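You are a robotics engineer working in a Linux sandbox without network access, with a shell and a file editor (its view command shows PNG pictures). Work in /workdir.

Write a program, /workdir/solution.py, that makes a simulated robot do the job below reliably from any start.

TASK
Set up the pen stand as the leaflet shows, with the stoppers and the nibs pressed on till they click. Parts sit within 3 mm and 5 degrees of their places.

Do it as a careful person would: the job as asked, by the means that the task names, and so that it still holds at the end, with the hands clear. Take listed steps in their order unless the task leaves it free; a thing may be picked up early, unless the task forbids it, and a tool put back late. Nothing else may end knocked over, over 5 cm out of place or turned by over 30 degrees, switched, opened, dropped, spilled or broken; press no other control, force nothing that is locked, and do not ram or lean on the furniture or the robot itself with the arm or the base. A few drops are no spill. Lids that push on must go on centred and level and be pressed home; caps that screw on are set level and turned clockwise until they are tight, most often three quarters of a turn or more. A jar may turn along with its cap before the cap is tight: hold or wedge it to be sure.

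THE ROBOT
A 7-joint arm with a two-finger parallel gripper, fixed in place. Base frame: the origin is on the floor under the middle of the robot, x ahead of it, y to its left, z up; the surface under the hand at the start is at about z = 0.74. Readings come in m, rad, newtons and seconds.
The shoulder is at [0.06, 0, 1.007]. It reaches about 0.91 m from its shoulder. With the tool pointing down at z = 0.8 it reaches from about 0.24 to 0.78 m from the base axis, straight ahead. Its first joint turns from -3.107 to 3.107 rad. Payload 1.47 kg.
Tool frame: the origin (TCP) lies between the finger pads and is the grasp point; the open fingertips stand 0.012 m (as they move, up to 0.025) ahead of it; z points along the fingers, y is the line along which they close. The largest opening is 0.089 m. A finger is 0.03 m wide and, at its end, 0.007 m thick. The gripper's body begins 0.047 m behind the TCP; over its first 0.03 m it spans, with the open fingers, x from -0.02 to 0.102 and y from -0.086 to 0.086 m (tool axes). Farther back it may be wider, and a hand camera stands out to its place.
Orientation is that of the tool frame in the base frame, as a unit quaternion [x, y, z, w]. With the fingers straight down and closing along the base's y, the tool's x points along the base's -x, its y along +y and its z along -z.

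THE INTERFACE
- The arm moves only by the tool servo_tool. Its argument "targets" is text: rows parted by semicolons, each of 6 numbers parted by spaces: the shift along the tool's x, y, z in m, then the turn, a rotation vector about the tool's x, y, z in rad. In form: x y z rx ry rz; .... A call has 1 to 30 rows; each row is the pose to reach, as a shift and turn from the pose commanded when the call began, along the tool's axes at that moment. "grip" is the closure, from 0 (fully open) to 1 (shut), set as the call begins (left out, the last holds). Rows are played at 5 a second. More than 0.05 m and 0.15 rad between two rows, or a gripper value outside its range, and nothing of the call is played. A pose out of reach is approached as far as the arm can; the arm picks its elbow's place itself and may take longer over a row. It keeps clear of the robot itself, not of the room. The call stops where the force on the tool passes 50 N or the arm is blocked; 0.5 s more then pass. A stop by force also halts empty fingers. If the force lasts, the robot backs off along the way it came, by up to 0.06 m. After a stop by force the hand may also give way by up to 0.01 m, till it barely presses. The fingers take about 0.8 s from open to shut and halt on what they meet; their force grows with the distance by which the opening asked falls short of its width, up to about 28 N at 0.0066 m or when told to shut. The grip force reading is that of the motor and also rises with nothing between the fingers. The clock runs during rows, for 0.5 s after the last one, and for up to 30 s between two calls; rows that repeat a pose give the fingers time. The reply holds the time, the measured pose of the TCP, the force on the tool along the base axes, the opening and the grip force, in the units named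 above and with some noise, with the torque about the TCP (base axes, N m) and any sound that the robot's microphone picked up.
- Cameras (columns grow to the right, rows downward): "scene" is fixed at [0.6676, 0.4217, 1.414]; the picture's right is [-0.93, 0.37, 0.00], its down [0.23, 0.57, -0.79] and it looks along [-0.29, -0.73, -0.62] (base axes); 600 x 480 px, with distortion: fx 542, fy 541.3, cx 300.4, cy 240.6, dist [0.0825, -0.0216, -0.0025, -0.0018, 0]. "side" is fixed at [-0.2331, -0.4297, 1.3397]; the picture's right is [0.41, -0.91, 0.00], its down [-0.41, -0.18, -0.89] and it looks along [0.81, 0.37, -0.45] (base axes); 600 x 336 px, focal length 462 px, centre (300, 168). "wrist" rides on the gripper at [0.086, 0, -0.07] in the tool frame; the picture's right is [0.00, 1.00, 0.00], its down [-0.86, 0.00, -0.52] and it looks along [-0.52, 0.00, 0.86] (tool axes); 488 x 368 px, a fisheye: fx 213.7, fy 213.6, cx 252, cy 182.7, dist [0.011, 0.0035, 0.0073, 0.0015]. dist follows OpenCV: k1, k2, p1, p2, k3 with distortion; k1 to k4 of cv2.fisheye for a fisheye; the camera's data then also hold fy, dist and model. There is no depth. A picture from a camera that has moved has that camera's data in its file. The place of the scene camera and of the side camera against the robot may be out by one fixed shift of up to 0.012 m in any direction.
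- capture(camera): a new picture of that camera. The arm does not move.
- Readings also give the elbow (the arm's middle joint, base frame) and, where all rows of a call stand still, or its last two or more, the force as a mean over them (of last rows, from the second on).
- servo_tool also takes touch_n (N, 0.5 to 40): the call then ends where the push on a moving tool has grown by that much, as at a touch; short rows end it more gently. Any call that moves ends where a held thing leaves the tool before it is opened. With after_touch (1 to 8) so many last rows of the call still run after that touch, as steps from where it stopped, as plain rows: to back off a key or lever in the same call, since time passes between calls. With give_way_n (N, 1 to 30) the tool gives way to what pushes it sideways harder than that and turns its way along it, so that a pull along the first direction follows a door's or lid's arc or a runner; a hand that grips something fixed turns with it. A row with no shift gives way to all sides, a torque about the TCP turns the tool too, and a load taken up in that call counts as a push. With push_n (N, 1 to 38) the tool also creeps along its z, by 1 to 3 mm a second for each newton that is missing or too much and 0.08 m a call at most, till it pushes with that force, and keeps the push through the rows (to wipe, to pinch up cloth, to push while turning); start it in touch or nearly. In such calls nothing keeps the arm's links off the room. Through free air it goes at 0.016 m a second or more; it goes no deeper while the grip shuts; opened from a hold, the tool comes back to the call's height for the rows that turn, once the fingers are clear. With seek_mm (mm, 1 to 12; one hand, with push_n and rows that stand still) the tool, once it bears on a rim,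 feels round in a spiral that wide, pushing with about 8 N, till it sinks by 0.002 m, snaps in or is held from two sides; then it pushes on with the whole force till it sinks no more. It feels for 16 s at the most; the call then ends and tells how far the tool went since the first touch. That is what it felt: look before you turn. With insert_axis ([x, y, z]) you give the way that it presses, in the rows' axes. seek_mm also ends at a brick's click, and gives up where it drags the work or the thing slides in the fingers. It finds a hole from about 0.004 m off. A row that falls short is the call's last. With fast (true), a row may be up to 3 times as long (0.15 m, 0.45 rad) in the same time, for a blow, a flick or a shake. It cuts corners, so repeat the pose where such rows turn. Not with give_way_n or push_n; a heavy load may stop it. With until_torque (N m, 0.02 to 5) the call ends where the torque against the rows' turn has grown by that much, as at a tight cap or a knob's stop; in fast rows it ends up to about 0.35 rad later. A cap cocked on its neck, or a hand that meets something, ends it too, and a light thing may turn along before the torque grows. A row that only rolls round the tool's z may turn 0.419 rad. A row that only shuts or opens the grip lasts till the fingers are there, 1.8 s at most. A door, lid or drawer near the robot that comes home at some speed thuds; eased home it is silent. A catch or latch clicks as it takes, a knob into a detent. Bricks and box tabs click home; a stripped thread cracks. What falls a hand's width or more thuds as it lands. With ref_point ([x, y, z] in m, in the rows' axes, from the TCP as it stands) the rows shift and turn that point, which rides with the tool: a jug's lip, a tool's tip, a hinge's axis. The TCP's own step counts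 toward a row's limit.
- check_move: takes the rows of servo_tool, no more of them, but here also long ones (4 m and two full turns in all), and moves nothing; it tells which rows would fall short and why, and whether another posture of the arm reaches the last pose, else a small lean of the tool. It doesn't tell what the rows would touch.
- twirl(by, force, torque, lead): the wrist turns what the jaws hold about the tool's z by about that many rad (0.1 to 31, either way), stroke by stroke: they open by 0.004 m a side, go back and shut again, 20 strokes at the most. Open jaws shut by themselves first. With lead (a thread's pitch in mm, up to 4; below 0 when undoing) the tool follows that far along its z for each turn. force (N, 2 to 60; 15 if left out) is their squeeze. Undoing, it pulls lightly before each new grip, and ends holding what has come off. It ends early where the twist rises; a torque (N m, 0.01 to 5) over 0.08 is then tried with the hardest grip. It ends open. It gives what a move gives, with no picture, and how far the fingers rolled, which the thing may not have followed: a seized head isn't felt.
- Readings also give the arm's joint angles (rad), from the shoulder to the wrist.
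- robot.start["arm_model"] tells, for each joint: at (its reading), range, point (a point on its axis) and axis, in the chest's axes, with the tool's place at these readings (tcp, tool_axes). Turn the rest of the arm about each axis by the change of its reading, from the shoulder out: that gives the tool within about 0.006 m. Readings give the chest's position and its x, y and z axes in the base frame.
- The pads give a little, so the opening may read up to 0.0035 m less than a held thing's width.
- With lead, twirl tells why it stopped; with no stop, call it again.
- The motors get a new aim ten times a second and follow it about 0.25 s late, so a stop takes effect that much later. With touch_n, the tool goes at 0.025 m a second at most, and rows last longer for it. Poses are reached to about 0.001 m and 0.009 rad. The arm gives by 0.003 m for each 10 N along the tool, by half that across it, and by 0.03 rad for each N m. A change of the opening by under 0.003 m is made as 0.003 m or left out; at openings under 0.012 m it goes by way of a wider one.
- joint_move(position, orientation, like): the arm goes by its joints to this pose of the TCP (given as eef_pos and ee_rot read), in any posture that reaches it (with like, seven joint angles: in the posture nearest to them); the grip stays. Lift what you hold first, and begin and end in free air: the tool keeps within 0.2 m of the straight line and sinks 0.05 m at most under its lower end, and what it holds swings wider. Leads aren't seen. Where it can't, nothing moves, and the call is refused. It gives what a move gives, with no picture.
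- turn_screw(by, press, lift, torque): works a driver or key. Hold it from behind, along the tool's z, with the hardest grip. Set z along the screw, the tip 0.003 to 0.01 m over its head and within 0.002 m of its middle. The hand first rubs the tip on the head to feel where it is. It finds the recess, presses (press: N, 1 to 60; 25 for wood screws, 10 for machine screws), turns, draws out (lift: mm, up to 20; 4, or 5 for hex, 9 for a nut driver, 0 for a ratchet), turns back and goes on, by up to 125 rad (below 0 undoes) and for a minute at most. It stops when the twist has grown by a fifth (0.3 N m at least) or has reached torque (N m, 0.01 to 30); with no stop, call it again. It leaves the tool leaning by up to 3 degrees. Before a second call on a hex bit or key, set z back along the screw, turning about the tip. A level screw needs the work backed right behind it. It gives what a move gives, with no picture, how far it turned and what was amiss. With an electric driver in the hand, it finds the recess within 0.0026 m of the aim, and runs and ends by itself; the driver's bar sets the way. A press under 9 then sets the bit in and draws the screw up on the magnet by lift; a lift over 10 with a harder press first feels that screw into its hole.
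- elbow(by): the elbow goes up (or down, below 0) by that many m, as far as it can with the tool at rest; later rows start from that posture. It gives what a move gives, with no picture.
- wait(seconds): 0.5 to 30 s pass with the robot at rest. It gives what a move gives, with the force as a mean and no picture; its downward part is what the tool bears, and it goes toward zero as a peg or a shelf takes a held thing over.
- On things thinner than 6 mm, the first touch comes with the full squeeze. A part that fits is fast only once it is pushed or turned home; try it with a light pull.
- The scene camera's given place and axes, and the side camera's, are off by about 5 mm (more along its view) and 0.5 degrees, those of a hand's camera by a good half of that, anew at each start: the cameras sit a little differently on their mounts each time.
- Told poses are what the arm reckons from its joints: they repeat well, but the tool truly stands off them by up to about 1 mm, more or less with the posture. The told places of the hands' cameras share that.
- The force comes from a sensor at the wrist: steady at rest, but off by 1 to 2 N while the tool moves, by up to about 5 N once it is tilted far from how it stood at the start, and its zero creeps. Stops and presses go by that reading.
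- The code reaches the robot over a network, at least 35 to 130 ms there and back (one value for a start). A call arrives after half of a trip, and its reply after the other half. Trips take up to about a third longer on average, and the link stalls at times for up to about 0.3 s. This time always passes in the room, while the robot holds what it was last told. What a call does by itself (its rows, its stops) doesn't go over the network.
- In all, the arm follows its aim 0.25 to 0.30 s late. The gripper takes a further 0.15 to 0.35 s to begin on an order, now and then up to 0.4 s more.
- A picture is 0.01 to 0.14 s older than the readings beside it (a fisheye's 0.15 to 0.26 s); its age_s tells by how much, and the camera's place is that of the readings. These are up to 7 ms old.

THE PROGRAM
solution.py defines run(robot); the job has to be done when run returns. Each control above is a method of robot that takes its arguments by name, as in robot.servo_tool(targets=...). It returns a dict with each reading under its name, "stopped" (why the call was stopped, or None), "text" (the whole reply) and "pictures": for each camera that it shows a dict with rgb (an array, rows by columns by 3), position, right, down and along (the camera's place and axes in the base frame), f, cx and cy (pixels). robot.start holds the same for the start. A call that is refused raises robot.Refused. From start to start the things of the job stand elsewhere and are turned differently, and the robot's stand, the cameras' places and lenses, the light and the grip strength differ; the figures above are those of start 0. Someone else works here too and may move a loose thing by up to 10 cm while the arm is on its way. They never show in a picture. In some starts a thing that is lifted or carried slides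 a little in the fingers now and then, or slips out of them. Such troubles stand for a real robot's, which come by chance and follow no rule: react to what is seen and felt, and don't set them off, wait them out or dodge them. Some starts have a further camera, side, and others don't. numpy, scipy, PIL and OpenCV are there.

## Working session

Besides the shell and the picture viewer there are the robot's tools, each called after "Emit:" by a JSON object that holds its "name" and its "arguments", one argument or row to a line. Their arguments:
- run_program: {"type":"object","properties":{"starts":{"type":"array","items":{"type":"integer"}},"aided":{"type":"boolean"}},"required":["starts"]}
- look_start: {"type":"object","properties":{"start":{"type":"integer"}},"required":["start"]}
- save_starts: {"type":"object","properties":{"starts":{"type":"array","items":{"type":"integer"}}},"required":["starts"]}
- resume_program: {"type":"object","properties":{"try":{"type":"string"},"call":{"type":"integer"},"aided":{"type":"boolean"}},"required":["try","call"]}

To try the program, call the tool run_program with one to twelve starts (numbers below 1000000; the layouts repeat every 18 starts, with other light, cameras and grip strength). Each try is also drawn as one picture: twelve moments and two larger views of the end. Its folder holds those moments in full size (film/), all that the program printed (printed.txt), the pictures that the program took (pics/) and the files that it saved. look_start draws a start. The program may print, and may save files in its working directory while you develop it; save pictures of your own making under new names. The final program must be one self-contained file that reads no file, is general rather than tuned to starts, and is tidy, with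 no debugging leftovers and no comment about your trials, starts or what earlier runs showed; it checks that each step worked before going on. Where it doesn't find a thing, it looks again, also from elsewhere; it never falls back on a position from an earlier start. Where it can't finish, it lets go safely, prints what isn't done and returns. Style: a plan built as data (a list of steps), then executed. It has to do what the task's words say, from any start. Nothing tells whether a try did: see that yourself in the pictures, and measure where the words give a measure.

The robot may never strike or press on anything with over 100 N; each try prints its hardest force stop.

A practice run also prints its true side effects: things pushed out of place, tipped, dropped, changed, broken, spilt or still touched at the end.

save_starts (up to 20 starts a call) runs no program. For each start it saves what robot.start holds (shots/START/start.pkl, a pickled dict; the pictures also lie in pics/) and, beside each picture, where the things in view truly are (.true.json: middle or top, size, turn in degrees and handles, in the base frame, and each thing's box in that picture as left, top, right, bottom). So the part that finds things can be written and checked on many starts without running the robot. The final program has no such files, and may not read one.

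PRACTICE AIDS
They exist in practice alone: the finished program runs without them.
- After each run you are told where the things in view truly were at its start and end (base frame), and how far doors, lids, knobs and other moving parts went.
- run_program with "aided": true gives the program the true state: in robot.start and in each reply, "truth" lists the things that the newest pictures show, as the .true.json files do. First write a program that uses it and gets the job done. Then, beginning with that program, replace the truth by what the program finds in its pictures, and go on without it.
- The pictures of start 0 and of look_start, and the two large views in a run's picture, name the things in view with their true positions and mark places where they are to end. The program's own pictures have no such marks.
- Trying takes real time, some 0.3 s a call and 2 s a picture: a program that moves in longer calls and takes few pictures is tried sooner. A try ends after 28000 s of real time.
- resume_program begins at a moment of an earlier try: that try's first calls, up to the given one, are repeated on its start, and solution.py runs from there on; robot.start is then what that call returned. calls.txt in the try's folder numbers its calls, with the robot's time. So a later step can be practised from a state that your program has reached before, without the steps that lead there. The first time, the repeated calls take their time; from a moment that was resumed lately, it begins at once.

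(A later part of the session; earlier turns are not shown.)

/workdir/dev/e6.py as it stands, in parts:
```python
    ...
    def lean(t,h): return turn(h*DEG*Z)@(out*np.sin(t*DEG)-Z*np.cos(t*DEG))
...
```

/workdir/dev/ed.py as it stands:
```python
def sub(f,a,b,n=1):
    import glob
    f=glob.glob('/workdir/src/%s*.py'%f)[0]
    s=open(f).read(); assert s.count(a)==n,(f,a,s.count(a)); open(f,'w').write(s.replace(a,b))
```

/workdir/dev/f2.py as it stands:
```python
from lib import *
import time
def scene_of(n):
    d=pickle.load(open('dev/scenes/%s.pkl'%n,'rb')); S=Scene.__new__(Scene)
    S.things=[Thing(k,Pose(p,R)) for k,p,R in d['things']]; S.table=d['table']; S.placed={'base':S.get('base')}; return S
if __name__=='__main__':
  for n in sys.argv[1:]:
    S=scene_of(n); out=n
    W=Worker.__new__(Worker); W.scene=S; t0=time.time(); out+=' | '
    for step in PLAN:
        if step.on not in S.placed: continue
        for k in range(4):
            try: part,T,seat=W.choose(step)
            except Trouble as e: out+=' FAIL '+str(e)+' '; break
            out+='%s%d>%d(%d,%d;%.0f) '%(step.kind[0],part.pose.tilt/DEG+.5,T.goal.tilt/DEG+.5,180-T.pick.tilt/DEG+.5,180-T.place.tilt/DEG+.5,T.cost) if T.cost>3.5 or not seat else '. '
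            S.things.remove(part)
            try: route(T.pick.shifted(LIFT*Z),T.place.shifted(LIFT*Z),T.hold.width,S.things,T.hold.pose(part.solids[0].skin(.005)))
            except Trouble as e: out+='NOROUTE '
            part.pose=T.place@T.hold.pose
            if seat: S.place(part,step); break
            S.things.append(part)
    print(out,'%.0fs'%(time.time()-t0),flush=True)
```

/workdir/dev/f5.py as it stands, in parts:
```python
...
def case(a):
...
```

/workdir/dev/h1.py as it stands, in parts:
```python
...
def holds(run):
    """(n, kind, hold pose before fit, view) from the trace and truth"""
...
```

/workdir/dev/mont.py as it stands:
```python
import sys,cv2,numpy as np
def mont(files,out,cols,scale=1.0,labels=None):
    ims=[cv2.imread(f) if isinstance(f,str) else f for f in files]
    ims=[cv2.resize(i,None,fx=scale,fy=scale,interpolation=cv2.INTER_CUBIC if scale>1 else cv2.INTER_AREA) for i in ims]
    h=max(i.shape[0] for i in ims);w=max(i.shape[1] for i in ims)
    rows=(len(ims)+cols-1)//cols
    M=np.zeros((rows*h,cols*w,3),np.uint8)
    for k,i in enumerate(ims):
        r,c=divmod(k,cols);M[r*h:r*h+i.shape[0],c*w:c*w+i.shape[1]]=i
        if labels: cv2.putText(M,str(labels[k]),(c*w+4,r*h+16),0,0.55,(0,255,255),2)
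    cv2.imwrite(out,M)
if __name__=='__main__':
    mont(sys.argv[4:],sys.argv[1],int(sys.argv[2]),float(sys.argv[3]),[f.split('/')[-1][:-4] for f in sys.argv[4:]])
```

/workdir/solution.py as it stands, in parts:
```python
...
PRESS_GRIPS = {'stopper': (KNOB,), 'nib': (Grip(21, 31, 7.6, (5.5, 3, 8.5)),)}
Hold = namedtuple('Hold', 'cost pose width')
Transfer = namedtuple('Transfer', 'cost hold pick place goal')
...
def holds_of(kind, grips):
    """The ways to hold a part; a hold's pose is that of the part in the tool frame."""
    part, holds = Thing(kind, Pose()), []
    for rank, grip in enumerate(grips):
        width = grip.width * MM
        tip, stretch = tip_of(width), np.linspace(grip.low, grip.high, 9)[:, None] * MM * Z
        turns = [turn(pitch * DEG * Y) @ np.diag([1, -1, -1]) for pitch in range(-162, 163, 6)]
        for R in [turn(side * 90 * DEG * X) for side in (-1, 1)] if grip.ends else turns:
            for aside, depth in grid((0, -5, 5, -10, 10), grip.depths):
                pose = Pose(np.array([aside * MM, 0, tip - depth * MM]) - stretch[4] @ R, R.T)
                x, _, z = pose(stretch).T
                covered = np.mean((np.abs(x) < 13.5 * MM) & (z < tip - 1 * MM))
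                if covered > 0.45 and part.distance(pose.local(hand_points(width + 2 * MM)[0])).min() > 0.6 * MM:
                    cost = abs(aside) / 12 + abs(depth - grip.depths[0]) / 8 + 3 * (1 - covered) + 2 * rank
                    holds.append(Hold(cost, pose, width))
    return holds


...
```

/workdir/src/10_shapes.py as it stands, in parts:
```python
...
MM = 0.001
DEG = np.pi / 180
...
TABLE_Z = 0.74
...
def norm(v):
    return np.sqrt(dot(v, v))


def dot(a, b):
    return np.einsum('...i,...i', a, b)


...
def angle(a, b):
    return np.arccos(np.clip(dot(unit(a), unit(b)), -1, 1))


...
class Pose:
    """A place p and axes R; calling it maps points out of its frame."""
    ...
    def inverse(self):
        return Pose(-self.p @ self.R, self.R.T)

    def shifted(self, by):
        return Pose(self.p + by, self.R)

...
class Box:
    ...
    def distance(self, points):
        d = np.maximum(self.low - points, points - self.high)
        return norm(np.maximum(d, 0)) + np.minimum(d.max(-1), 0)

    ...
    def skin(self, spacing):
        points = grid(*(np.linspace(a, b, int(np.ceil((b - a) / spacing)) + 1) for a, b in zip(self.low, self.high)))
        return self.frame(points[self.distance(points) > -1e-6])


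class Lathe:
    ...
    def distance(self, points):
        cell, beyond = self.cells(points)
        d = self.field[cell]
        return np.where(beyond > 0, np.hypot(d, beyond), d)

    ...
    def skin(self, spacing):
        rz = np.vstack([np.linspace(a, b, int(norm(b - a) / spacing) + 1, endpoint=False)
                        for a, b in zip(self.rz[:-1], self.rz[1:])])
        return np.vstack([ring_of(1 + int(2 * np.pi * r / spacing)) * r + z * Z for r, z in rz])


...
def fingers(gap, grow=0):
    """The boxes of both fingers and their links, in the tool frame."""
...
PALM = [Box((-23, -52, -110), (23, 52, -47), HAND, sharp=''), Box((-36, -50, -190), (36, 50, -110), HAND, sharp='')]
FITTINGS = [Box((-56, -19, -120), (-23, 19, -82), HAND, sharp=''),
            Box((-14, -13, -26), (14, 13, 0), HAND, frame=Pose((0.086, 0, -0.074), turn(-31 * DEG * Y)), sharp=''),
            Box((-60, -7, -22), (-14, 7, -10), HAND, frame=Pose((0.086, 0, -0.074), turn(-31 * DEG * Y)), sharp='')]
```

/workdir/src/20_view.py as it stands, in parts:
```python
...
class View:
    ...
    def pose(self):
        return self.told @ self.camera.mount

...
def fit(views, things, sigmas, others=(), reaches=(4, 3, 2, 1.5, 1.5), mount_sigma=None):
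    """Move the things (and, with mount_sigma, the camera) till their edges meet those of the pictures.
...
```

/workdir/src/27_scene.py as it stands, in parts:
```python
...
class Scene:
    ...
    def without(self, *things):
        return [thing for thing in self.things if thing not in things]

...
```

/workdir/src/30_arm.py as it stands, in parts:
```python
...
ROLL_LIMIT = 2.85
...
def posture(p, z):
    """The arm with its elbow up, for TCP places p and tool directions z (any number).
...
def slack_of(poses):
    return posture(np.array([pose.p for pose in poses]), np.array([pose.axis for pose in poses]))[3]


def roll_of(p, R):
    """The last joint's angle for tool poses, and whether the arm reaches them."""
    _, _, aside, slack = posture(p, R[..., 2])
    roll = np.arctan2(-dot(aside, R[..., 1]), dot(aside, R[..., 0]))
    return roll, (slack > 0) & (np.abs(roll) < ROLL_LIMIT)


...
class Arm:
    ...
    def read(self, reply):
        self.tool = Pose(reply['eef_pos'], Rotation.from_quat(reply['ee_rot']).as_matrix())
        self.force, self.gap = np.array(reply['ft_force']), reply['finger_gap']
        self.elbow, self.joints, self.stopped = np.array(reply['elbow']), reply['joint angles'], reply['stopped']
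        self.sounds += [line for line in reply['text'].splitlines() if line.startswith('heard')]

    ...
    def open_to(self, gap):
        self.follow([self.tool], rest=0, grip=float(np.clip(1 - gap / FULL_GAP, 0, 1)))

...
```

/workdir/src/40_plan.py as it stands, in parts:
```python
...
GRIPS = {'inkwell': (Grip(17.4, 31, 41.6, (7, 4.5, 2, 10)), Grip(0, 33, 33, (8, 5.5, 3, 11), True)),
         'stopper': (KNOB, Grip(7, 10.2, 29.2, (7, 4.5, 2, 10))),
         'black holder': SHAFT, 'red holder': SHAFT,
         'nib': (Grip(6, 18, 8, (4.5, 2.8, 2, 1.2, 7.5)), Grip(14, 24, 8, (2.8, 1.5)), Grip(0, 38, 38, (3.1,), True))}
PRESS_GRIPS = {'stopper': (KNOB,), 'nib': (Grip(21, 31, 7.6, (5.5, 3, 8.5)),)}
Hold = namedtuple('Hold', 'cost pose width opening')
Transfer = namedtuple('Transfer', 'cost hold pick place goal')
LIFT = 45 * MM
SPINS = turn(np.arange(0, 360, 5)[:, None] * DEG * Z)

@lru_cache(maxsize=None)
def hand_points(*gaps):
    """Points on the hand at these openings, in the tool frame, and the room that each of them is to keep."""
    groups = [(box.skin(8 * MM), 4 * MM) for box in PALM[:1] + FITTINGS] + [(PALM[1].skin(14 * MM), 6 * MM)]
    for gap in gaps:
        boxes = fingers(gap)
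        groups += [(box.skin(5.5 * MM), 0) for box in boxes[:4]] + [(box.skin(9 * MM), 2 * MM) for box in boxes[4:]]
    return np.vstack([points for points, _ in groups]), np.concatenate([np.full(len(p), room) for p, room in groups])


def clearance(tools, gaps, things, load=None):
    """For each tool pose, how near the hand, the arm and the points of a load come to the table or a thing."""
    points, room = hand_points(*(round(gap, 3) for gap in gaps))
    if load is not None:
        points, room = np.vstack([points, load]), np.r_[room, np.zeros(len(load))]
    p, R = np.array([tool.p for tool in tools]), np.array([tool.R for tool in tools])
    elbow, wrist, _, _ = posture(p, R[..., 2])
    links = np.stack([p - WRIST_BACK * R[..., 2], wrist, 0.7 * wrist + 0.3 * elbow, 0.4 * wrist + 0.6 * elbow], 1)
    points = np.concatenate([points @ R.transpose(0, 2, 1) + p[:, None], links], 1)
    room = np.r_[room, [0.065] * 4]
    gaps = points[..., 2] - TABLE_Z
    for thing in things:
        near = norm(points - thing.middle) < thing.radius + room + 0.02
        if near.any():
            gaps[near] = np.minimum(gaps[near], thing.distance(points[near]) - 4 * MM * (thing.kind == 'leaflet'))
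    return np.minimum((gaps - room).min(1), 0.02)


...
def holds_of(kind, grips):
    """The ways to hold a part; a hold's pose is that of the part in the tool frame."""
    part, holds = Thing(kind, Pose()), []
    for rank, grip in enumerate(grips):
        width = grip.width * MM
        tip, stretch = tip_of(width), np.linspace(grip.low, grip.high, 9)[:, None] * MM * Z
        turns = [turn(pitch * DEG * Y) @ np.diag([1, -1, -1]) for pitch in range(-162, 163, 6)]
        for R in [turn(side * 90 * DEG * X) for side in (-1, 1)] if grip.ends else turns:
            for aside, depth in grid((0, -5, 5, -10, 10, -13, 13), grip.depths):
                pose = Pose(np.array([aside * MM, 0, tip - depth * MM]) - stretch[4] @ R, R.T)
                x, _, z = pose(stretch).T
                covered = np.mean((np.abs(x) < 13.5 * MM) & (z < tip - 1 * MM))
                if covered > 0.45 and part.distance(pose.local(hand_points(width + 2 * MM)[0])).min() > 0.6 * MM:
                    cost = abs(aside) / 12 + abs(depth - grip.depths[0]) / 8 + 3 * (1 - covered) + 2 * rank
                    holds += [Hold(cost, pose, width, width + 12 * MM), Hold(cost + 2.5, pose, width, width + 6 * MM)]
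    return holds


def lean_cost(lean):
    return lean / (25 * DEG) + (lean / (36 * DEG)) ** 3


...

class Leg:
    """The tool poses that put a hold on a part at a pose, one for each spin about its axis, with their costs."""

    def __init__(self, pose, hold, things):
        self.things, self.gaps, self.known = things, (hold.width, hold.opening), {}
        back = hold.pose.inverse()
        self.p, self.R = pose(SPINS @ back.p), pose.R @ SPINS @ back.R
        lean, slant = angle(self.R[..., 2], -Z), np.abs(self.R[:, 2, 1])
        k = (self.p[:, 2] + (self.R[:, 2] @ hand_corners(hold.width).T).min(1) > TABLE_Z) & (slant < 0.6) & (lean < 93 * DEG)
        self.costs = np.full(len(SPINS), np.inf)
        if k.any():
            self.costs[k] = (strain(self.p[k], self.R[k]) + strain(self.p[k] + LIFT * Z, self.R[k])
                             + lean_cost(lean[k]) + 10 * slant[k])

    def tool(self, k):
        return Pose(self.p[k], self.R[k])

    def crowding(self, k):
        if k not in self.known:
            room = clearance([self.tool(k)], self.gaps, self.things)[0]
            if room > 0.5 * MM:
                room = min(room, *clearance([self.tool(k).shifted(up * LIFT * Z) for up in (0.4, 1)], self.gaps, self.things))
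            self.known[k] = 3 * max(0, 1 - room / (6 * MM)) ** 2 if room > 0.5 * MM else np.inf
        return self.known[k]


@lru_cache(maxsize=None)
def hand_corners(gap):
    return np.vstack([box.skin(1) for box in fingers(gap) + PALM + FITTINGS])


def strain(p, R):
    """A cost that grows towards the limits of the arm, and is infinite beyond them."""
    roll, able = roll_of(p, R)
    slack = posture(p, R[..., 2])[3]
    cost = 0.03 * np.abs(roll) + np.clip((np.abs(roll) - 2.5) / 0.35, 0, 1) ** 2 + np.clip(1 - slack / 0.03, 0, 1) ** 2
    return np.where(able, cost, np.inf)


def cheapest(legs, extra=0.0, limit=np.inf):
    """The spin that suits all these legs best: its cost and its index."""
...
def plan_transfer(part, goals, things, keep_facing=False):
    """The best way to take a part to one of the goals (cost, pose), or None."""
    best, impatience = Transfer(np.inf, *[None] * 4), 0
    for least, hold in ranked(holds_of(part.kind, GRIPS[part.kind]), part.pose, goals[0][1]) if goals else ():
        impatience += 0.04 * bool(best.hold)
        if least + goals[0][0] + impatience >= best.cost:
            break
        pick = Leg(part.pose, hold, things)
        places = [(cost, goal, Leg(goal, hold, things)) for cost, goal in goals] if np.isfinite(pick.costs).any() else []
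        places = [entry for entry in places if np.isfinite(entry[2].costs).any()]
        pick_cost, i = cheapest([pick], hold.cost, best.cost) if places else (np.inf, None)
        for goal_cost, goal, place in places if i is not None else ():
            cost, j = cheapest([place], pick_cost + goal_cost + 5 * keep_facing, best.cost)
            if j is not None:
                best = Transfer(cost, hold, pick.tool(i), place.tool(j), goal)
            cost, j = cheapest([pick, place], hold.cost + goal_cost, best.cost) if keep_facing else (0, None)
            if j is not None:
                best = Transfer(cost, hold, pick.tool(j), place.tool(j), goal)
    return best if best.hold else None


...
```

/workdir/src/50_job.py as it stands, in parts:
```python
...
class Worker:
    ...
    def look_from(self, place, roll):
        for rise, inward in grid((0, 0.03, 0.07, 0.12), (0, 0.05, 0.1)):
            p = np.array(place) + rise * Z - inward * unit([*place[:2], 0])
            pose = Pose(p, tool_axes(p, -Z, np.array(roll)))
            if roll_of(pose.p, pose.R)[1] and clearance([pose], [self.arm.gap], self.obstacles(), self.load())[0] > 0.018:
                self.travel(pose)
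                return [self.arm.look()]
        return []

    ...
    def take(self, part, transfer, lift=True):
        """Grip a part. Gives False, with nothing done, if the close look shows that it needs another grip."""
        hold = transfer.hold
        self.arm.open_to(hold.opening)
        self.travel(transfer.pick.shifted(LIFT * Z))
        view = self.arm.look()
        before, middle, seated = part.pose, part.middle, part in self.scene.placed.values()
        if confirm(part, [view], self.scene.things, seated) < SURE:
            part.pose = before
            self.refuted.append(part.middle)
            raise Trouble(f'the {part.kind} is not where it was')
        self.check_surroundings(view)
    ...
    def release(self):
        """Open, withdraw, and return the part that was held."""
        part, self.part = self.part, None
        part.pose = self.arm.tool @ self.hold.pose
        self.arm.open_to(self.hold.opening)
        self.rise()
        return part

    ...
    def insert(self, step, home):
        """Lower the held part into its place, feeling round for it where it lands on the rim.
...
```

```bash
cd /workdir; cat dev/logwrap.py dev/build.sh dev/f5.py dev/lib.py
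```

```text
# ---- development logging (not part of the final program)
import pickle as _pk, time as _time, traceback as _tb
_LOG = []
_TR = open('trace.txt', 'w')
_ST = dict(n=0, depth=0, truth=None, tag='', t0=_time.time())
_KINDS = {'slate stand base': 'base', 'brown desk board': 'board', 'nib block': 'block', 'china inkwell': 'inkwell',
          'brass stopper': 'stopper', 'black pen holder': 'black holder', 'red pen holder': 'red holder', 'gilt nib': 'nib'}
def _log(*a): print(' ' * _ST['depth'] + ' '.join(map(str, a)), file=_TR, flush=True)
def _v(p, k=1000, d=1): return '(' + ' '.join('%.*f' % (d, x * k) for x in p) + ')'
def _th(t):
    s = '%s@%s t%.1f h%.0f' % (t.kind, _v(t.middle), t.pose.tilt / DEG, heading(t.pose.R[:, 0] if t.standing else t.pose.axis) / DEG)
    tr = [u for u in _ST['truth'] or [] if _KINDS.get(u['name']) == t.kind]
    if tr and t.kind not in ('base', 'board'):
        u = min(tr, key=lambda u: norm(u['centre'] - t.middle))
        s += ' [err%s t%s y%.0f]' % (_v(t.middle - u['centre']), u['tilt'], u['yaw'])
    return s
class _Robot:
    def __init__(s, r): s._r, s.start, s.Refused = r, r.start, r.Refused
    def __getattr__(s, name):
        def call(**kw):
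            _ST['n'] += 1
            o = getattr(s._r, name)(**kw)
            if name == 'capture':
                _ST['truth'] = o.get('truth')
                d = {k: v for k, v in o['pictures'][kw['camera']].items() if k != 'rgb'}
                a = _ST['arm']
                d.update(p=a.tool.p, R=a.tool.R, gap=a.gap, truth=o.get('truth'), cam=kw['camera'], tag=_ST['tag'], n=_ST['n'])
                _LOG.append(d); _log('#%d capture' % _ST['n'])
            elif 'eef_pos' in o:
                R = Rotation.from_quat(o['ee_rot']).as_matrix()
                snd = [l for l in o['text'].splitlines() if l.startswith('heard')]
                _log('#%d t%.0f r%s %s %s lean%.0f j%s F%s gap%.1f gf%.0f %s %s' % (
                    _ST['n'], o['time'], kw['targets'].count(';') + 1 if 'targets' in kw else name, ' '.join('%s=%.3g' % e for e in kw.items() if isinstance(e[1], (int, float))),
                    _v(o['eef_pos']), angle(R[:, 2], -Z) / DEG, _v(np.array(o['joint angles'])[[2, 4, 5, 6]], 1, 1), _v(o['ft_force'], 1), o['finger_gap'] * 1000, o['gripper_force'],
                    (o['stopped'] or '')[:70], snd or ''))
            else:
                _log('#%d %s %s' % (_ST['n'], name, o['text'][:300]))
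            return o
        return call
def _show(x):
    if isinstance(x, Thing): return _th(x)
    if isinstance(x, Pose): return _v(x.p) + 't%.0f' % (x.tilt / DEG)
    if isinstance(x, Step): return x.name
    if isinstance(x, Transfer): return 'T(cost %.1f pick %s place %s goal %s w%.1f)' % (x.cost, _show(x.pick), _show(x.place), _show(x.goal), x.hold.width * 1000)
    if isinstance(x, (float, np.floating)): return '%.3f' % x
    if isinstance(x, (bool, np.bool_, str, int)): return str(x)
    if isinstance(x, tuple): return ' '.join(_show(e) for e in x)
    return ''
def _trace(name):
    f = getattr(Worker, name)
    def g(self, *a, **kw):
        _log('>', name, _show(a), 'cpu%.0f' % (_time.time() - _ST['t0'])); _ST['depth'] += 1; old = _ST['tag']; _ST['tag'] = name
        try:
            r = f(self, *a, **kw)
            if _show(r): _log('=', _show(r))
            if name == 'survey':
                _log('mount', _v(self.arm.camera.mount.p), _v(turn_of(self.arm.camera.mount.R), 1 / DEG, 2), 'placed', list(self.scene.placed), 'complete', self.scene.complete)
                for t in self.scene.things: _log(_th(t))
            if name in ('inspect_hold', 'take') and self.part: _log('hold', _v(self.hold.pose.p), _v(self.hold.pose.axis, 1, 3), _th(self.part))
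            return r
        except Trouble as e:
            _log('! ', e); raise
        finally:
            _ST['depth'] -= 1; _ST['tag'] = old
    setattr(Worker, name, g)
for _n in vars(Worker).copy():
    if not _n.startswith('_') and _n not in ('obstacles', 'load', 'check_grip', 'follow', 'lower', 'move', 'settle', 'travel', 'rise', 'look_from', 'aim', 'done', 'work'):
        _trace(_n)
_confirm, _refit, _check = confirm, refit, colour_check
def refit(thing, views, *a, **kw):
    before = thing.pose
    r = _refit(thing, views, *a, **kw)
    _ST['edges'] = r
    if len(views) == 1: _log('refit %.2f moved%s' % (r, _v(thing.pose.p - before.p)), _th(thing))
    return r
def colour_check(thing, views, *a):
    r = _check(thing, views, *a)
    if len(views) == 1 and (r[0] < 0.6 or _ST['tag'] != 'check_surroundings') and r[3]: _log('colour', thing.kind, '%.2f %.2f %.2f %d' % r)
    return r
def confirm(part, views, *a, **kw):
    r = _confirm(part, views, *a, **kw)
    _log('confirm %.2f' % r, '' if len(views) == 1 else 'e%.2f ' % _ST['edges'] + _th(part))
    return r
DROPS = ['holder', 'nib']
import os as _os
_follow = Worker.follow
def _drop_follow(self, poses, **o):
    if self.part and _ST['tag'] in ('line_up', 'set_down') and len(poses) > 7 and not o and _ST['drops'] and _ST['drops'][0] in self.part.kind:
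        if _ST['rng'].random() < 0.6 or _ST.get('skipped'):
            _ST['drops'].pop(0); _ST['skipped'] = False
            k = int(_ST['rng'].integers(1, len(poses) - 3))
            self.arm.follow(poses[:k], rest=0)
            _log('INJECTED DROP', self.part.kind, _v(self.arm.tool.p))
            self.arm.follow(poses[k:k + 4], rest=0, grip=float(1 - (self.hold.width + 0.012) / FULL_GAP))
            self.arm.open_to(0)
            self.check_grip()
        _ST['skipped'] = True
    return _follow(self, poses, **o)
Worker.follow = _drop_follow
_run, _init = run, Arm.__init__
def _arm_init(self, robot):
    _ST['arm'] = self; _init(self, robot)
Arm.__init__ = _arm_init
def run(robot):
    _ST['rng'] = np.random.default_rng(int(robot.start['pictures']['wrist']['rgb'].sum())); _ST['drops'] = list(DROPS); _log(_os.getcwd())
    try:
        _run(_Robot(robot))
    except Exception:
        _log(_tb.format_exc()); raise
    finally:
        a = _ST['arm']
        _pk.dump(dict(log=_LOG, mount=(a.camera.mount.p, a.camera.mount.R), tint=a.camera.tint), open('shots.pkl', 'wb'))
        _log('end cpu%.0f calls %d' % (_time.time() - _ST['t0'], _ST['n']))
#!/bin/bash
cd /workdir; cat src/*.py > solution.py
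if [ "$1" = dbg ]; then cat dev/logwrap.py >> solution.py; fi
python3 -m py_compile solution.py && wc -l solution.py
# planner on parts lying near walls, flat or leaning
from f2 import *
def case(a):
    kind,seed=a; rng=np.random.default_rng(seed)
    n=rng.choice([0,1,3,5,6,8,9,10,12,13,15]); S=scene_of(n); W=Worker.__new__(Worker); W.scene=S; last=rng.random()<.5
    for step in PLAN:
        part=S.loose(step.kind)[0]; S.things.remove(part)
        if step.kind==kind and (kind!='nib' or not last or 'right' in step.name): break
        part.pose=S.seat(step); S.place(part,step)
    S.things=[t for t in S.things if t.kind!=kind or t in S.placed.values()]
    close=rng.random()<.6
    while True:
        p=(S.get('base').pose.p+S.get('block').pose.p)/2+np.r_[rng.normal(0,.07,2),0]; tilt=rng.choice([t for t in REST_TILTS[kind] if t]); fl=floor_at(p,S.things)
        part=resting(kind,p,tilt*DEG,rng.uniform(0,6.28),fl); P=part.pose(part.solids[0].skin(.004))
        if np.ptp(floor_at(P,S.things))<1e-4 and min(t.distance(P).min() for t in S.things)>-.0005 and S.get('base').distance(P).min()>-1e-4:
            Q=P[P[:,2]>fl+.0035]; near=min(t.distance(Q).min() for t in S.things if t.kind!='board')
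            if near<.0034 or not close: break
    S.things.append(part); t0=time.time(); out='s%d L%d %s r%.2f near%.0f: '%(seed,n,part.middle.round(3),norm(part.middle[:2]),near*1000)
    first=Thing(kind,part.pose)
    for k in range(4):
        try: part,T,seat=W.choose(step)
        except Trouble as e: out+=' FAIL '; break
        out+='%d>%d(%d,%d;w%.0f+%.0f;%.0f) '%(part.pose.tilt/DEG+.5,T.goal.tilt/DEG+.5,180-T.pick.tilt/DEG+.5,180-T.place.tilt/DEG+.5,T.hold.width*1e3,(T.hold.opening-T.hold.width)*1e3,T.cost)
        S.things.remove(part)
        try: route(T.pick.shifted(LIFT*Z),T.place.shifted(LIFT*Z),T.hold.width,S.things,T.hold.pose(part.solids[0].skin(.005)))
        except Trouble as e: out+='NOROUTE '
        part.pose=T.place@T.hold.pose
        if seat: break
        S.things.append(part)
    else: out+=' LOOP'
    im=np.full((300,300,3),255,np.uint8); c=first.middle[:2]
    for t in [t for t in S.things if t is not part]+[first]:
        for s in t.solids:
            q=((t.pose(s.skin(.003))[:,:2]-c)*1000*(1,-1)+150).astype(np.int32); cv2.polylines(im,[cv2.convexHull(q)],True,(0,0,255) if t is first else (0,0,0))
    cv2.putText(im,'s%d z%d r%.2f'%(seed,first.middle[2]*1000,norm(c)),(3,14),0,.5,(200,0,0))
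    return out+'%.0fs'%(time.time()-t0),im
if __name__=='__main__':
    from multiprocessing import Pool
    kind=sys.argv[1]; seeds=eval(sys.argv[2]); bad=[]
    for out,im in Pool(2).imap(case,[(kind,s) for s in seeds]):
        if len(sys.argv)>3 or any(w in out for w in('FAIL','NOROUTE','LOOP')): print(out,flush=True)
        if 'FAIL' in out: bad.append(im)
    print(len(bad),'of',len(seeds),'fail')
    while len(bad)%5: bad.append(bad[0]*0)
    if bad: cv2.imwrite('/tmp/a.png',np.vstack([np.hstack(bad[k:k+5]) for k in range(0,len(bad),5)]))
import glob,sys,pickle,os
sys.path.insert(0,'/workdir/dev')
for f in sorted(glob.glob('/workdir/src/*.py')): exec(compile(open(f).read(),f,'exec'))
from mont import mont
np.set_printoptions(precision=4,suppress=True,linewidth=170)
def truth_things(tr):
    out=[]
    for t in tr:
        n=t['name']; k={'slate stand base':'base','brown desk board':'board','nib block':'block','china inkwell':'inkwell','brass stopper':'stopper','black pen holder':'black holder','red pen holder':'red holder','gilt nib':'nib','leaflet':'leaflet'}.get(n)
        if not k: continue
        R=turn(Z*t['yaw']*DEG); p=np.array(t['centre'])-Z*t['size'][2]/2
        if k=='leaflet': p=p-R[:,1]*0.0925
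        th=Thing(k,Pose(p,R)); th.truth=t; out.append(th)
    return out
def load_views(run,mount=None):
    L=pickle.load(open(f'/workdir/runs/{run}/log.pkl','rb')); L=[c for c in L if c.get('cam')=='wrist']
    cam=Camera(); cam.mount=mount[0] if mount else Pose()
    A=np.vstack([np.hstack([c['R'],np.eye(3)]) for c in L]); b=np.concatenate([c['position']-c['p'] for c in L])
    x=np.linalg.solve(A.T@A+np.diag([0,0,0,1,1,1])*0.04+1e-9*np.eye(6),A.T@b)
    V=[]
    for c in L:
        R=Rotation.from_matrix(np.stack([c['right'],c['down'],c['along']],1)).as_matrix()
        v=View(c,Pose(c['position']-x[3:],R),cam,Pose(c['p'],c['R']),c['gap']); v.tag=c['tag']; v.truth=c['truth']; v.c=c; V.append(v)
    return V,x
def overlay(v,things,scale=2,box=None,others=()):
    im=cv2.resize(v.rgb[...,::-1].astype(np.uint8),None,fx=scale,fy=scale,interpolation=cv2.INTER_CUBIC)
    for t in things:
        P,T=v.visible_edges(t,[o for o in [*things,*others] if o is not t])
        for q in v.project(P): cv2.circle(im,tuple(np.round(((q+.5)*scale-.5)*8).astype(int)),6,(0,255,0) if t.kind not in('board',) else (255,0,255),-1,cv2.LINE_AA,3)
    if box is not None:
        c=(v.project(box[0])*scale).astype(int); h=box[1]*scale
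        im=cv2.copyMakeBorder(im,h,h,h,h,0)[max(c[1],0):c[1]+2*h,max(c[0],0):c[0]+2*h]
    return im
def load_run(run):
    D=pickle.load(open(f'/workdir/runs/{run}/shots.pkl','rb')); L=D['log']
    cam=Camera(); cam.mount=Pose(*D['mount']); cam.tint=D['tint']
    A=np.vstack([np.hstack([c['R'],np.eye(3)]) for c in L]); b=np.concatenate([c['position']-Pose(c['p'],c['R'])(CAMERA.p) for c in L])
    x=np.linalg.solve(A.T@A+np.diag([.5,.5,.5,.05,.05,.05]),A.T@b); V={}
    import json; files=sorted(glob.glob(f'/workdir/runs/{run}/pics/*_wrist.png'),key=lambda f:int(f.split('/')[-1].split('_')[0]))[-len(L):]
    class Lazy(dict):
        def __missing__(s,n):
            c=next(c for c in L if c['n']==n); f=files[[e['n'] for e in L].index(n)]; assert norm(np.array(json.load(open(f[:-3]+'json'))['position'])-c['position'])<1e-3; c['rgb']=cv2.imread(f)[...,::-1]
            R=Rotation.from_matrix(np.stack([c['right'],c['down'],c['along']],1)).as_matrix()
            v=View(c,Pose(c['position']-x[3:],R),cam,Pose(c['p'],c['R']),c['gap']); v.tag=c['tag']; v.truth=c['truth']; v.n=n; s[n]=v; return v
    V=Lazy(); V.log=L; V.cam=cam
    return V
```

```bash
cd /workdir; cat > /tmp/prof.py <<'E'
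import sys; sys.path.insert(0,'dev')
import cProfile,pstats
import f5
pr=cProfile.Profile(); pr.enable()
print(f5.case(('nib',0))[0])
pr.disable(); pstats.Stats(pr).sort_stats('cumtime').print_stats(18)
for k in f5.GRIPS: print(k,len(f5.holds_of(k,f5.GRIPS[k])))
print(len(f5.hand_points(.008,.02)[0]))
E
OMP_NUM_THREADS=1 OPENBLAS_NUM_THREADS=1 python3 /tmp/prof.py | cut -c1-150
```

```text
s0 L13 [0.592 0.056 0.754] r0.60 near0: 90>90(0,0;w8+12;4) 90>0(0,90;w8+12;23) 91s
         77061191 function calls (77061178 primitive calls) in 91.096 seconds

   Ordered by: cumulative time
   List reduced from 265 to 18 due to restriction <18>

   ncalls  tottime  percall  cumtime  percall filename:lineno(function)
        1    0.003    0.003   91.097   91.097 /workdir/dev/f5.py:3(case)
        2    0.000    0.000   90.277   45.139 /workdir/src/50_job.py:280(choose)
        3    0.093    0.031   90.271   30.090 /workdir/src/40_plan.py:132(plan_transfer)
    22334   10.047    0.000   62.455    0.003 /workdir/src/40_plan.py:32(clearance)
     2386    0.143    0.000   62.392    0.026 /workdir/src/40_plan.py:119(cheapest)
    24487    0.046    0.000   62.195    0.003 {built-in method builtins.sum}
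    44196    0.026    0.000   62.147    0.001 /workdir/src/40_plan.py:126(<genexpr>)
    22098    0.112    0.000   62.121    0.003 /workdir/src/40_plan.py:97(crowding)
    48708   10.263    0.000   46.482    0.001 /workdir/src/30_arm.py:12(posture)
    11701    0.569    0.000   26.925    0.002 /workdir/src/40_plan.py:83(__init__)
    13074    0.223    0.000   25.619    0.002 /workdir/src/40_plan.py:111(strain)
   101712    0.416    0.000   18.503    0.000 /workdir/src/10_shapes.py:264(distance)
  1863975    3.018    0.000   16.787    0.000 /workdir/src/10_shapes.py:28(norm)
  2500822    3.751    0.000   16.202    0.000 /workdir/src/10_shapes.py:32(dot)
    13202    0.131    0.000   12.974    0.001 /workdir/src/30_arm.py:44(roll_of)
   102610    3.027    0.000   11.885    0.000 /workdir/src/10_shapes.py:133(distance)


inkwell 2964
stopper 3834
black holder 5862
red holder 5862
nib 4726
2764
```

```bash
cd /workdir; python3 - <<'E'
import sys; sys.path.insert(0,'dev')
from ed import sub
sub('40',"Hold = namedtuple('Hold', 'cost pose width opening')","Hold = namedtuple('Hold', 'cost pose width')")
sub('40','''def clearance(tools, gaps, things, load=None):''','''@lru_cache(maxsize=None)
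def hand_corners(gap):
    return np.vstack([box.skin(0.02) for box in fingers(gap)[:2]] + [box.skin(1) for box in fingers(gap)[2:] + PALM + FITTINGS])


def distances(points, things, within):
    """How far the points are from the table and the things, as far as that is less than `within`."""
    least = points[..., 2] - TABLE_Z
    for thing in things:
        near = norm(points - thing.middle) < thing.radius + within
        if near.any():
            least[near] = np.minimum(least[near], thing.distance(points[near]) - 4 * MM * (thing.kind == 'leaflet'))
    return least


def clearance(tools, gaps, things, load=None):''')
sub('40','''    gaps = points[..., 2] - TABLE_Z
    for thing in things:
        near = norm(points - thing.middle) < thing.radius + room + 0.02
        if near.any():
            gaps[near] = np.minimum(gaps[near], thing.distance(points[near]) - 4 * MM * (thing.kind == 'leaflet'))
    return np.minimum((gaps - room).min(1), 0.02)
''','''    return np.minimum((distances(points, things, room + 0.02) - room).min(1), 0.02)


def opening_at(tool, width, things):
    """How crowded a grip at this pose is, as a cost, and how far the fingers can open round it."""
    for extra, play in ((0, 12 * MM), (2.5, 6 * MM)):
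        room = clearance([tool], (width, width + play), things)[0]
        if room > 0.5 * MM:
            room = min(room, *clearance([tool.shifted(up * LIFT * Z) for up in (0.4, 1)], (width, width + play), things))
        if room > 0.5 * MM:
            return extra + 3 * max(0, 1 - room / (6 * MM)) ** 2, width + play
    return np.inf, width + play
''')
sub('40','''                    holds += [Hold(cost, pose, width, width + 12 * MM), Hold(cost + 2.5, pose, width, width + 6 * MM)]''','''                    holds.append(Hold(cost, pose, width))''')
s=open('src/40_plan.py').read()
a=s.index('class Leg:'); b=s.index('def strain(')
s=s[:a]+'''class Leg:
    """The tool poses that put a hold on a part at a pose, one for each spin about its axis, with their costs."""

    def __init__(self, pose, hold, things):
        self.things, self.width, self.known = things, hold.width, {}
        back = hold.pose.inverse()
        self.p, self.R = pose(SPINS @ back.p), pose.R @ SPINS @ back.R
        self.lean, self.slant = angle(self.R[..., 2], -Z), np.abs(self.R[:, 2, 1])
        self.corners = hand_corners(hold.width + 6 * MM) @ self.R.transpose(0, 2, 1) + self.p[:, None]
        self.fit = np.flatnonzero((self.corners[..., 2].min(1) > TABLE_Z) & (self.slant < 0.6) & (self.lean < 93 * DEG))

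    @cached_property
    def costs(self):
        costs = np.full(len(SPINS), np.inf)
        k = self.fit[distances(self.corners[self.fit], self.things, 0.01).min(1) > 0.5 * MM]
        if len(k):
            strains = strain(self.p[k] + np.outer((0, LIFT), Z)[:, None], self.R[k]).sum(0)
            costs[k] = strains + lean_cost(self.lean[k]) + 10 * self.slant[k]
        return costs

    def tool(self, k):
        return Pose(self.p[k], self.R[k])

    def crowding(self, k):
        if k not in self.known:
            self.known[k] = opening_at(self.tool(k), self.width, self.things)[0]
        return self.known[k]


'''+s[b:]
open('src/40_plan.py','w').write(s)
sub('40','''    roll, able = roll_of(p, R)
    slack = posture(p, R[..., 2])[3]
    cost = 0.03 * np.abs(roll) + np.clip((np.abs(roll) - 2.5) / 0.35, 0, 1) ** 2 + np.clip(1 - slack / 0.03, 0, 1) ** 2
    return np.where(able, cost, np.inf)''','''    roll, slack = roll_of(p, R)
    cost = 0.03 * np.abs(roll) + np.clip((np.abs(roll) - 2.5) / 0.35, 0, 1) ** 2 + np.clip(1 - slack / 0.03, 0, 1) ** 2
    return np.where((slack > 0) & (np.abs(roll) < ROLL_LIMIT), cost, np.inf)''')
sub('30','''    """The last joint's angle for tool poses, and whether the arm reaches them."""
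    _, _, aside, slack = posture(p, R[..., 2])
    roll = np.arctan2(-dot(aside, R[..., 1]), dot(aside, R[..., 0]))
    return roll, (slack > 0) & (np.abs(roll) < ROLL_LIMIT)''','''    """The last joint's angle for tool poses, and how far inside its reach the arm is."""
    _, _, aside, slack = posture(p, R[..., 2])
    return np.arctan2(-dot(aside, R[..., 1]), dot(aside, R[..., 0])), slack''')
sub('50',"if roll_of(pose.p, pose.R)[1] and clearance","if slack_of([pose])[0] > 0 and clearance")
sub('40','''        pick = Leg(part.pose, hold, things)
        places = [(cost, goal, Leg(goal, hold, things)) for cost, goal in goals] if np.isfinite(pick.costs).any() else []
        places = [entry for entry in places if np.isfinite(entry[2].costs).any()]
        pick_cost, i = cheapest([pick], hold.cost, best.cost) if places else (np.inf, None)
        for goal_cost, goal, place in places if i is not None else ():
''','''        pick, first = Leg(part.pose, hold, things), Leg(goals[0][1], hold, things)
        if not (len(pick.fit) and len(first.fit)) or len(goals) == 1 and np.isinf(first.costs).all():
            continue
        pick_cost, i = cheapest([pick], hold.cost, best.cost)
        for goal_cost, goal in goals if i is not None else ():
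            place = first if goal is goals[0][1] else Leg(goal, hold, things)
''')
sub('50','self.arm.open_to(hold.opening)','self.arm.open_to(opening_at(transfer.pick, hold.width, self.scene.without(part))[1])')
sub('50','self.arm.open_to(self.hold.opening)','self.arm.open_to(opening_at(self.arm.tool, self.hold.width, self.scene.without(part))[1])')
E
sed -i 's/w%.0f+%.0f;/w%.0f;/; s/,(T.hold.opening-T.hold.width)\*1e3//' dev/f5.py
grep -n "roll_of" src/*.py | cut -c1-140; OMP_NUM_THREADS=1 OPENBLAS_NUM_THREADS=1 python3 /tmp/prof.py | cut -c1-150
```

```text
src/30_arm.py:44:def roll_of(p, R):
src/30_arm.py:58:    rolls = [roll_of(e.p, e.R)[0] for e in (a, b)]
src/40_plan.py:132:    roll, slack = roll_of(p, R)
src/40_plan.py:221:            stops.append(Pose(p, tool_axes(p, -Z if upright else end.axis, roll_of(end.p, end.R)[0])))
s0 L13 [0.592 0.056 0.754] r0.60 near0: 90>90(0,0;w8;4) 90>0(0,90;w8;23) 22s
         10147441 function calls (10147428 primitive calls) in 22.229 seconds

   Ordered by: cumulative time
   List reduced from 281 to 18 due to restriction <18>

   ncalls  tottime  percall  cumtime  percall filename:lineno(function)
        1    0.003    0.003   22.230   22.230 /workdir/dev/f5.py:3(case)
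        2    0.000    0.000   21.279   10.639 /workdir/src/50_job.py:280(choose)
        3    0.043    0.014   21.273    7.091 /workdir/src/40_plan.py:150(plan_transfer)
     5677    3.228    0.001   13.625    0.002 /workdir/src/40_plan.py:37(distances)
     1431    0.029    0.000   11.515    0.008 /workdir/src/40_plan.py:137(cheapest)
     2976    0.011    0.000   11.469    0.004 {built-in method builtins.sum}
     3102    0.251    0.000   10.090    0.003 /workdir/src/40_plan.py:47(clearance)
     3084    0.003    0.000    9.525    0.003 /workdir/src/40_plan.py:144(<genexpr>)
     1542    0.007    0.000    9.522    0.006 /workdir/src/40_plan.py:124(crowding)
     1542    0.017    0.000    9.509    0.006 /workdir/src/40_plan.py:60(opening_at)
     2575    0.084    0.000    9.333    0.004 /workdir/src/40_plan.py:112(costs)
    31262    0.135    0.000    6.879    0.000 /workdir/src/10_shapes.py:264(distance)
     4713    1.220    0.000    5.349    0.001 /workdir/src/30_arm.py:12(posture)
   298608    0.813    0.000    4.488    0.000 /workdir/src/10_shapes.py:28(norm)
    26220    1.079    0.000    4.217    0.000 /workdir/src/10_shapes.py:133(distance)
   372813    0.611    0.000    4.003    0.000 /workdir/src/10_shapes.py:32(dot)


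inkwell 1482
stopper 1917
black holder 2931
red holder 2931
nib 2363
2764
```

```bash
cd /workdir; cat dev/k7.py dev/k6.py; for r in runs/021_*; do echo $r; grep -n "INJECTED\|> survey\|! " $r/trace.txt | cut -c1-110 | head -24; done
```

```text
from lib import *
import lib,itertools
run,n0=sys.argv[1],int(sys.argv[2]); N=int(sys.argv[3]) if len(sys.argv)>3 else 5
V=load_run(run); g=[c['n'] for c in V.log if c['n']>=n0][:N]; V.cam.balance([V[g[0]]]); views=[V[k] for k in g]
_c=lib.confirm; _r=lib.refit; E=[0]
def r(*a,**k): E[0]=_r(*a,**k); return E[0]
def c(part,views,others,*a,**k):
    s=_c(part,views,others,*a,**k); print(part.kind,part.middle.round(4),'t%.0f'%(part.pose.tilt/DEG),'%.2f e%.2f'%(s,E[0]),np.round(colour_check(part,views,others),2)); return s
lib.confirm=c; lib.refit=r
_m=lib.make_out
def m(kind,spot,*a):
    s=_m(kind,spot,*a); print("  make_out",kind,spot.round(3),"%.2f"%s[0]); return s
lib.make_out=m
S=Scene(PLAN,views)
P=np.array([float(x) for x in sys.argv[4].split(',')]) if len(sys.argv)>4 else S.get('base').middle

if len(sys.argv)>4:
    ims=[overlay(v,[t for t in S.things if t.kind in STOCK and norm(t.middle-P)<.05],5,(P,30),S.things) for v in views[1:]]
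    cv2.imwrite('/tmp/b.png',np.hstack([i for i in ims if i.shape[:2]==(300,300)][:6]))
# regression: Scene() on logged surveys against truth
from lib import *
import itertools,time
def job(a):
    run,g=a
    V=load_run(run); V.cam.balance([V[g[0]]]); t0=time.time()
    if g[0]<6: V.cam.mount=Pose()
    out=''
    for n in (5,9):
        views=[V[k] for k in g[:n]]
        try: S=Scene(PLAN,views)
        except Trouble as e: S=None; out+=' '+str(e)
        if S and S.complete or len(g)<=n: break
    if not S: return f'{run} #{g[0]} FAIL {out}'
    tr={(t['name'],tuple(np.round(t['centre'],2))):t for v in views for t in v.truth or []}
    T=[t for t in truth_things(tr.values()) if t.kind in STOCK]
    mine=[t for t in S.things if t.kind in STOCK]
    for t in T:
        c=np.array(t.truth['centre']); m=[u for u in mine if u.kind==t.kind and norm(u.middle-c)<.008]
        if not m: out+=' MISS %s%s t%d'%(t.kind,c,t.truth['tilt'])
        elif norm(m[0].middle-c)>.004 or abs(m[0].pose.tilt/DEG-t.truth['tilt'])>10: out+=' OFF %s%s t%d/%d'%(t.kind,((m[0].middle-c)*1000).round(1),m[0].pose.tilt/DEG,t.truth['tilt'])
    for u in mine:
        if T and not any(u.kind==t.kind and norm(u.middle-t.truth['centre'])<.008 for t in T): out+=' FALSE %s%s'%(u.kind,u.middle.round(3))
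    return f'{run} #{g[0]} v{len(views)} placed{len(S.placed)-1} {"" if S.complete else "INCOMPLETE"} {time.time()-t0:.0f}s'+out
if __name__=='__main__':
    from multiprocessing import Pool
    jobs=[]
    for pat in sys.argv[1:]:
      for r in sorted(glob.glob(f'runs/{pat}*/shots.pkl')):
        run=r.split('/')[1]; V=load_run(run); G=[[c['n'] for c in g] for tag,g in itertools.groupby(V.log,key=lambda c:c['tag']) if tag=='survey']
        G=[g for g in G if len(g)>=5]
        jobs+=[(run,g[:9]) for g in G[:2]+G[2:][-1:]]
    n=0
    for l in Pool(2).imap(job,jobs):
        n+=1
        if any(w in l for w in('MISS','OFF','FALSE','FAIL','INCOM')): print(l,flush=True)
    print(n,'surveys')
runs/021_start102
2:> survey 0 cpu0
464:   INJECTED DROP red holder (658.0 62.4 942.8)
467:   !  the red holder is no longer between the fingers
468:  !  the red holder is no longer between the fingers
469: !  the red holder is no longer between the fingers
473:> survey 1 cpu294
526:  !  the fingers met something over the red holder
527: !  the fingers met something over the red holder
530:> survey 2 cpu362
716:   INJECTED DROP nib (509.2 87.7 904.4)
719:   !  the nib is no longer between the fingers
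720:  !  the nib is no longer between the fingers
721: !  the nib is no longer between the fingers
725:> survey 3 cpu538
766:  !  no nib can be reached
767: !  no nib can be reached
770:> survey 4 cpu695
814:  !  no nib can be reached
815: !  no nib can be reached
818:> survey 5 cpu841
864:  !  no nib can be reached
865: !  no nib can be reached
868:> survey 6 cpu971
911:  !  no nib can be reached
runs/021_start90
2:> survey 0 cpu0
110:  !  the inkwell is not where it was
111: !  the inkwell is not where it was
114:> survey 1 cpu107
437:   INJECTED DROP red holder (496.4 -231.7 957.1)
440:   !  the red holder is no longer between the fingers
441:  !  the red holder is no longer between the fingers
442: !  the red holder is no longer between the fingers
446:> survey 2 cpu287
518:  !  no red holder is in sight
519: !  no red holder is in sight
522:> survey 3 cpu496
592:  !  no red holder is in sight
593: !  no red holder is in sight
596:> survey 4 cpu727
667:  !  no red holder is in sight
668: !  no red holder is in sight
671:> survey 5 cpu945
746:  !  no red holder is in sight
747: !  no red holder is in sight
750:> survey 6 cpu1167
892:> survey 6 cpu1350
runs/021_start91
2:> survey 0 cpu0
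405:   INJECTED DROP black holder (646.8 32.7 942.0)
408:   !  the black holder is no longer between the fingers
409:  !  the black holder is no longer between the fingers
410: !  the black holder is no longer between the fingers
414:> survey 1 cpu262
649:   INJECTED DROP nib (598.1 144.3 969.2)
652:   !  the nib is no longer between the fingers
653:  !  the nib is no longer between the fingers
654: !  the nib is no longer between the fingers
658:> survey 2 cpu443
699:  !  no nib can be reached
700: !  no nib can be reached
703:> survey 3 cpu586
746:  !  no nib can be reached
747: !  no nib can be reached
750:> survey 4 cpu755
792:  !  no nib can be reached
793: !  no nib can be reached
796:> survey 5 cpu888
841:  !  no nib can be reached
842: !  no nib can be reached
845:> survey 6 cpu1023
runs/021_start93
2:> survey 0 cpu0
321:   INJECTED DROP black holder (550.1 141.0 955.9)
324:   !  the black holder is no longer between the fingers
325:  !  the black holder is no longer between the fingers
326: !  the black holder is no longer between the fingers
330:> survey 1 cpu198
381:  !  the black holder is not where it was
382: !  the black holder is not where it was
385:> survey 2 cpu271
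454:  !  no black holder is in sight
455: !  no black holder is in sight
458:> survey 3 cpu528
529:  !  no black holder is in sight
530: !  no black holder is in sight
533:> survey 4 cpu801
601:  !  no black holder is in sight
602: !  no black holder is in sight
605:> survey 5 cpu1063
752:   INJECTED DROP nib (536.9 185.6 968.8)
755:   !  the nib is no longer between the fingers
756:  !  the nib is no longer between the fingers
757: !  the nib is no longer between the fingers
761:> survey 6 cpu1296
868:> survey 6 cpu1388
runs/021_start95
2:> survey 0 cpu0
385:   INJECTED DROP red holder (696.4 172.1 957.2)
388:   !  the red holder is no longer between the fingers
389:  !  the red holder is no longer between the fingers
390: !  the red holder is no longer between the fingers
394:> survey 1 cpu240
464:  !  no red holder can be reached
465: !  no red holder can be reached
468:> survey 2 cpu338
543:  !  no red holder is in sight
544: !  no red holder is in sight
547:> survey 3 cpu478
617:  !  no red holder is in sight
618: !  no red holder is in sight
621:> survey 4 cpu613
664:  !  no red holder can be reached
665: !  no red holder can be reached
668:> survey 5 cpu683
768:   INJECTED DROP nib (625.3 285.1 967.0)
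771:   !  the nib is no longer between the fingers
772:  !  the nib is no longer between the fingers
773: !  the nib is no longer between the fingers
777:> survey 6 cpu870
850:  !  no nib can be reached
runs/021_start99
2:> survey 0 cpu0
414:   INJECTED DROP red holder (644.3 43.4 956.2)
417:   !  the red holder is no longer between the fingers
418:  !  the red holder is no longer between the fingers
419: !  the red holder is no longer between the fingers
423:> survey 1 cpu268
490:  !  no red holder is in sight
491: !  no red holder is in sight
494:> survey 2 cpu448
565:  !  no red holder is in sight
566: !  no red holder is in sight
569:> survey 3 cpu700
640:  !  no red holder is in sight
641: !  no red holder is in sight
644:> survey 4 cpu929
719:  !  no red holder is in sight
720: !  no red holder is in sight
723:> survey 5 cpu1132
800:  !  the nib is not where it was
801: !  the nib is not where it was
804:> survey 6 cpu1294
895:   INJECTED DROP nib (561.3 4.9 968.8)
898:   !  the nib is no longer between the fingers
899:  !  the nib is no longer between the fingers
```

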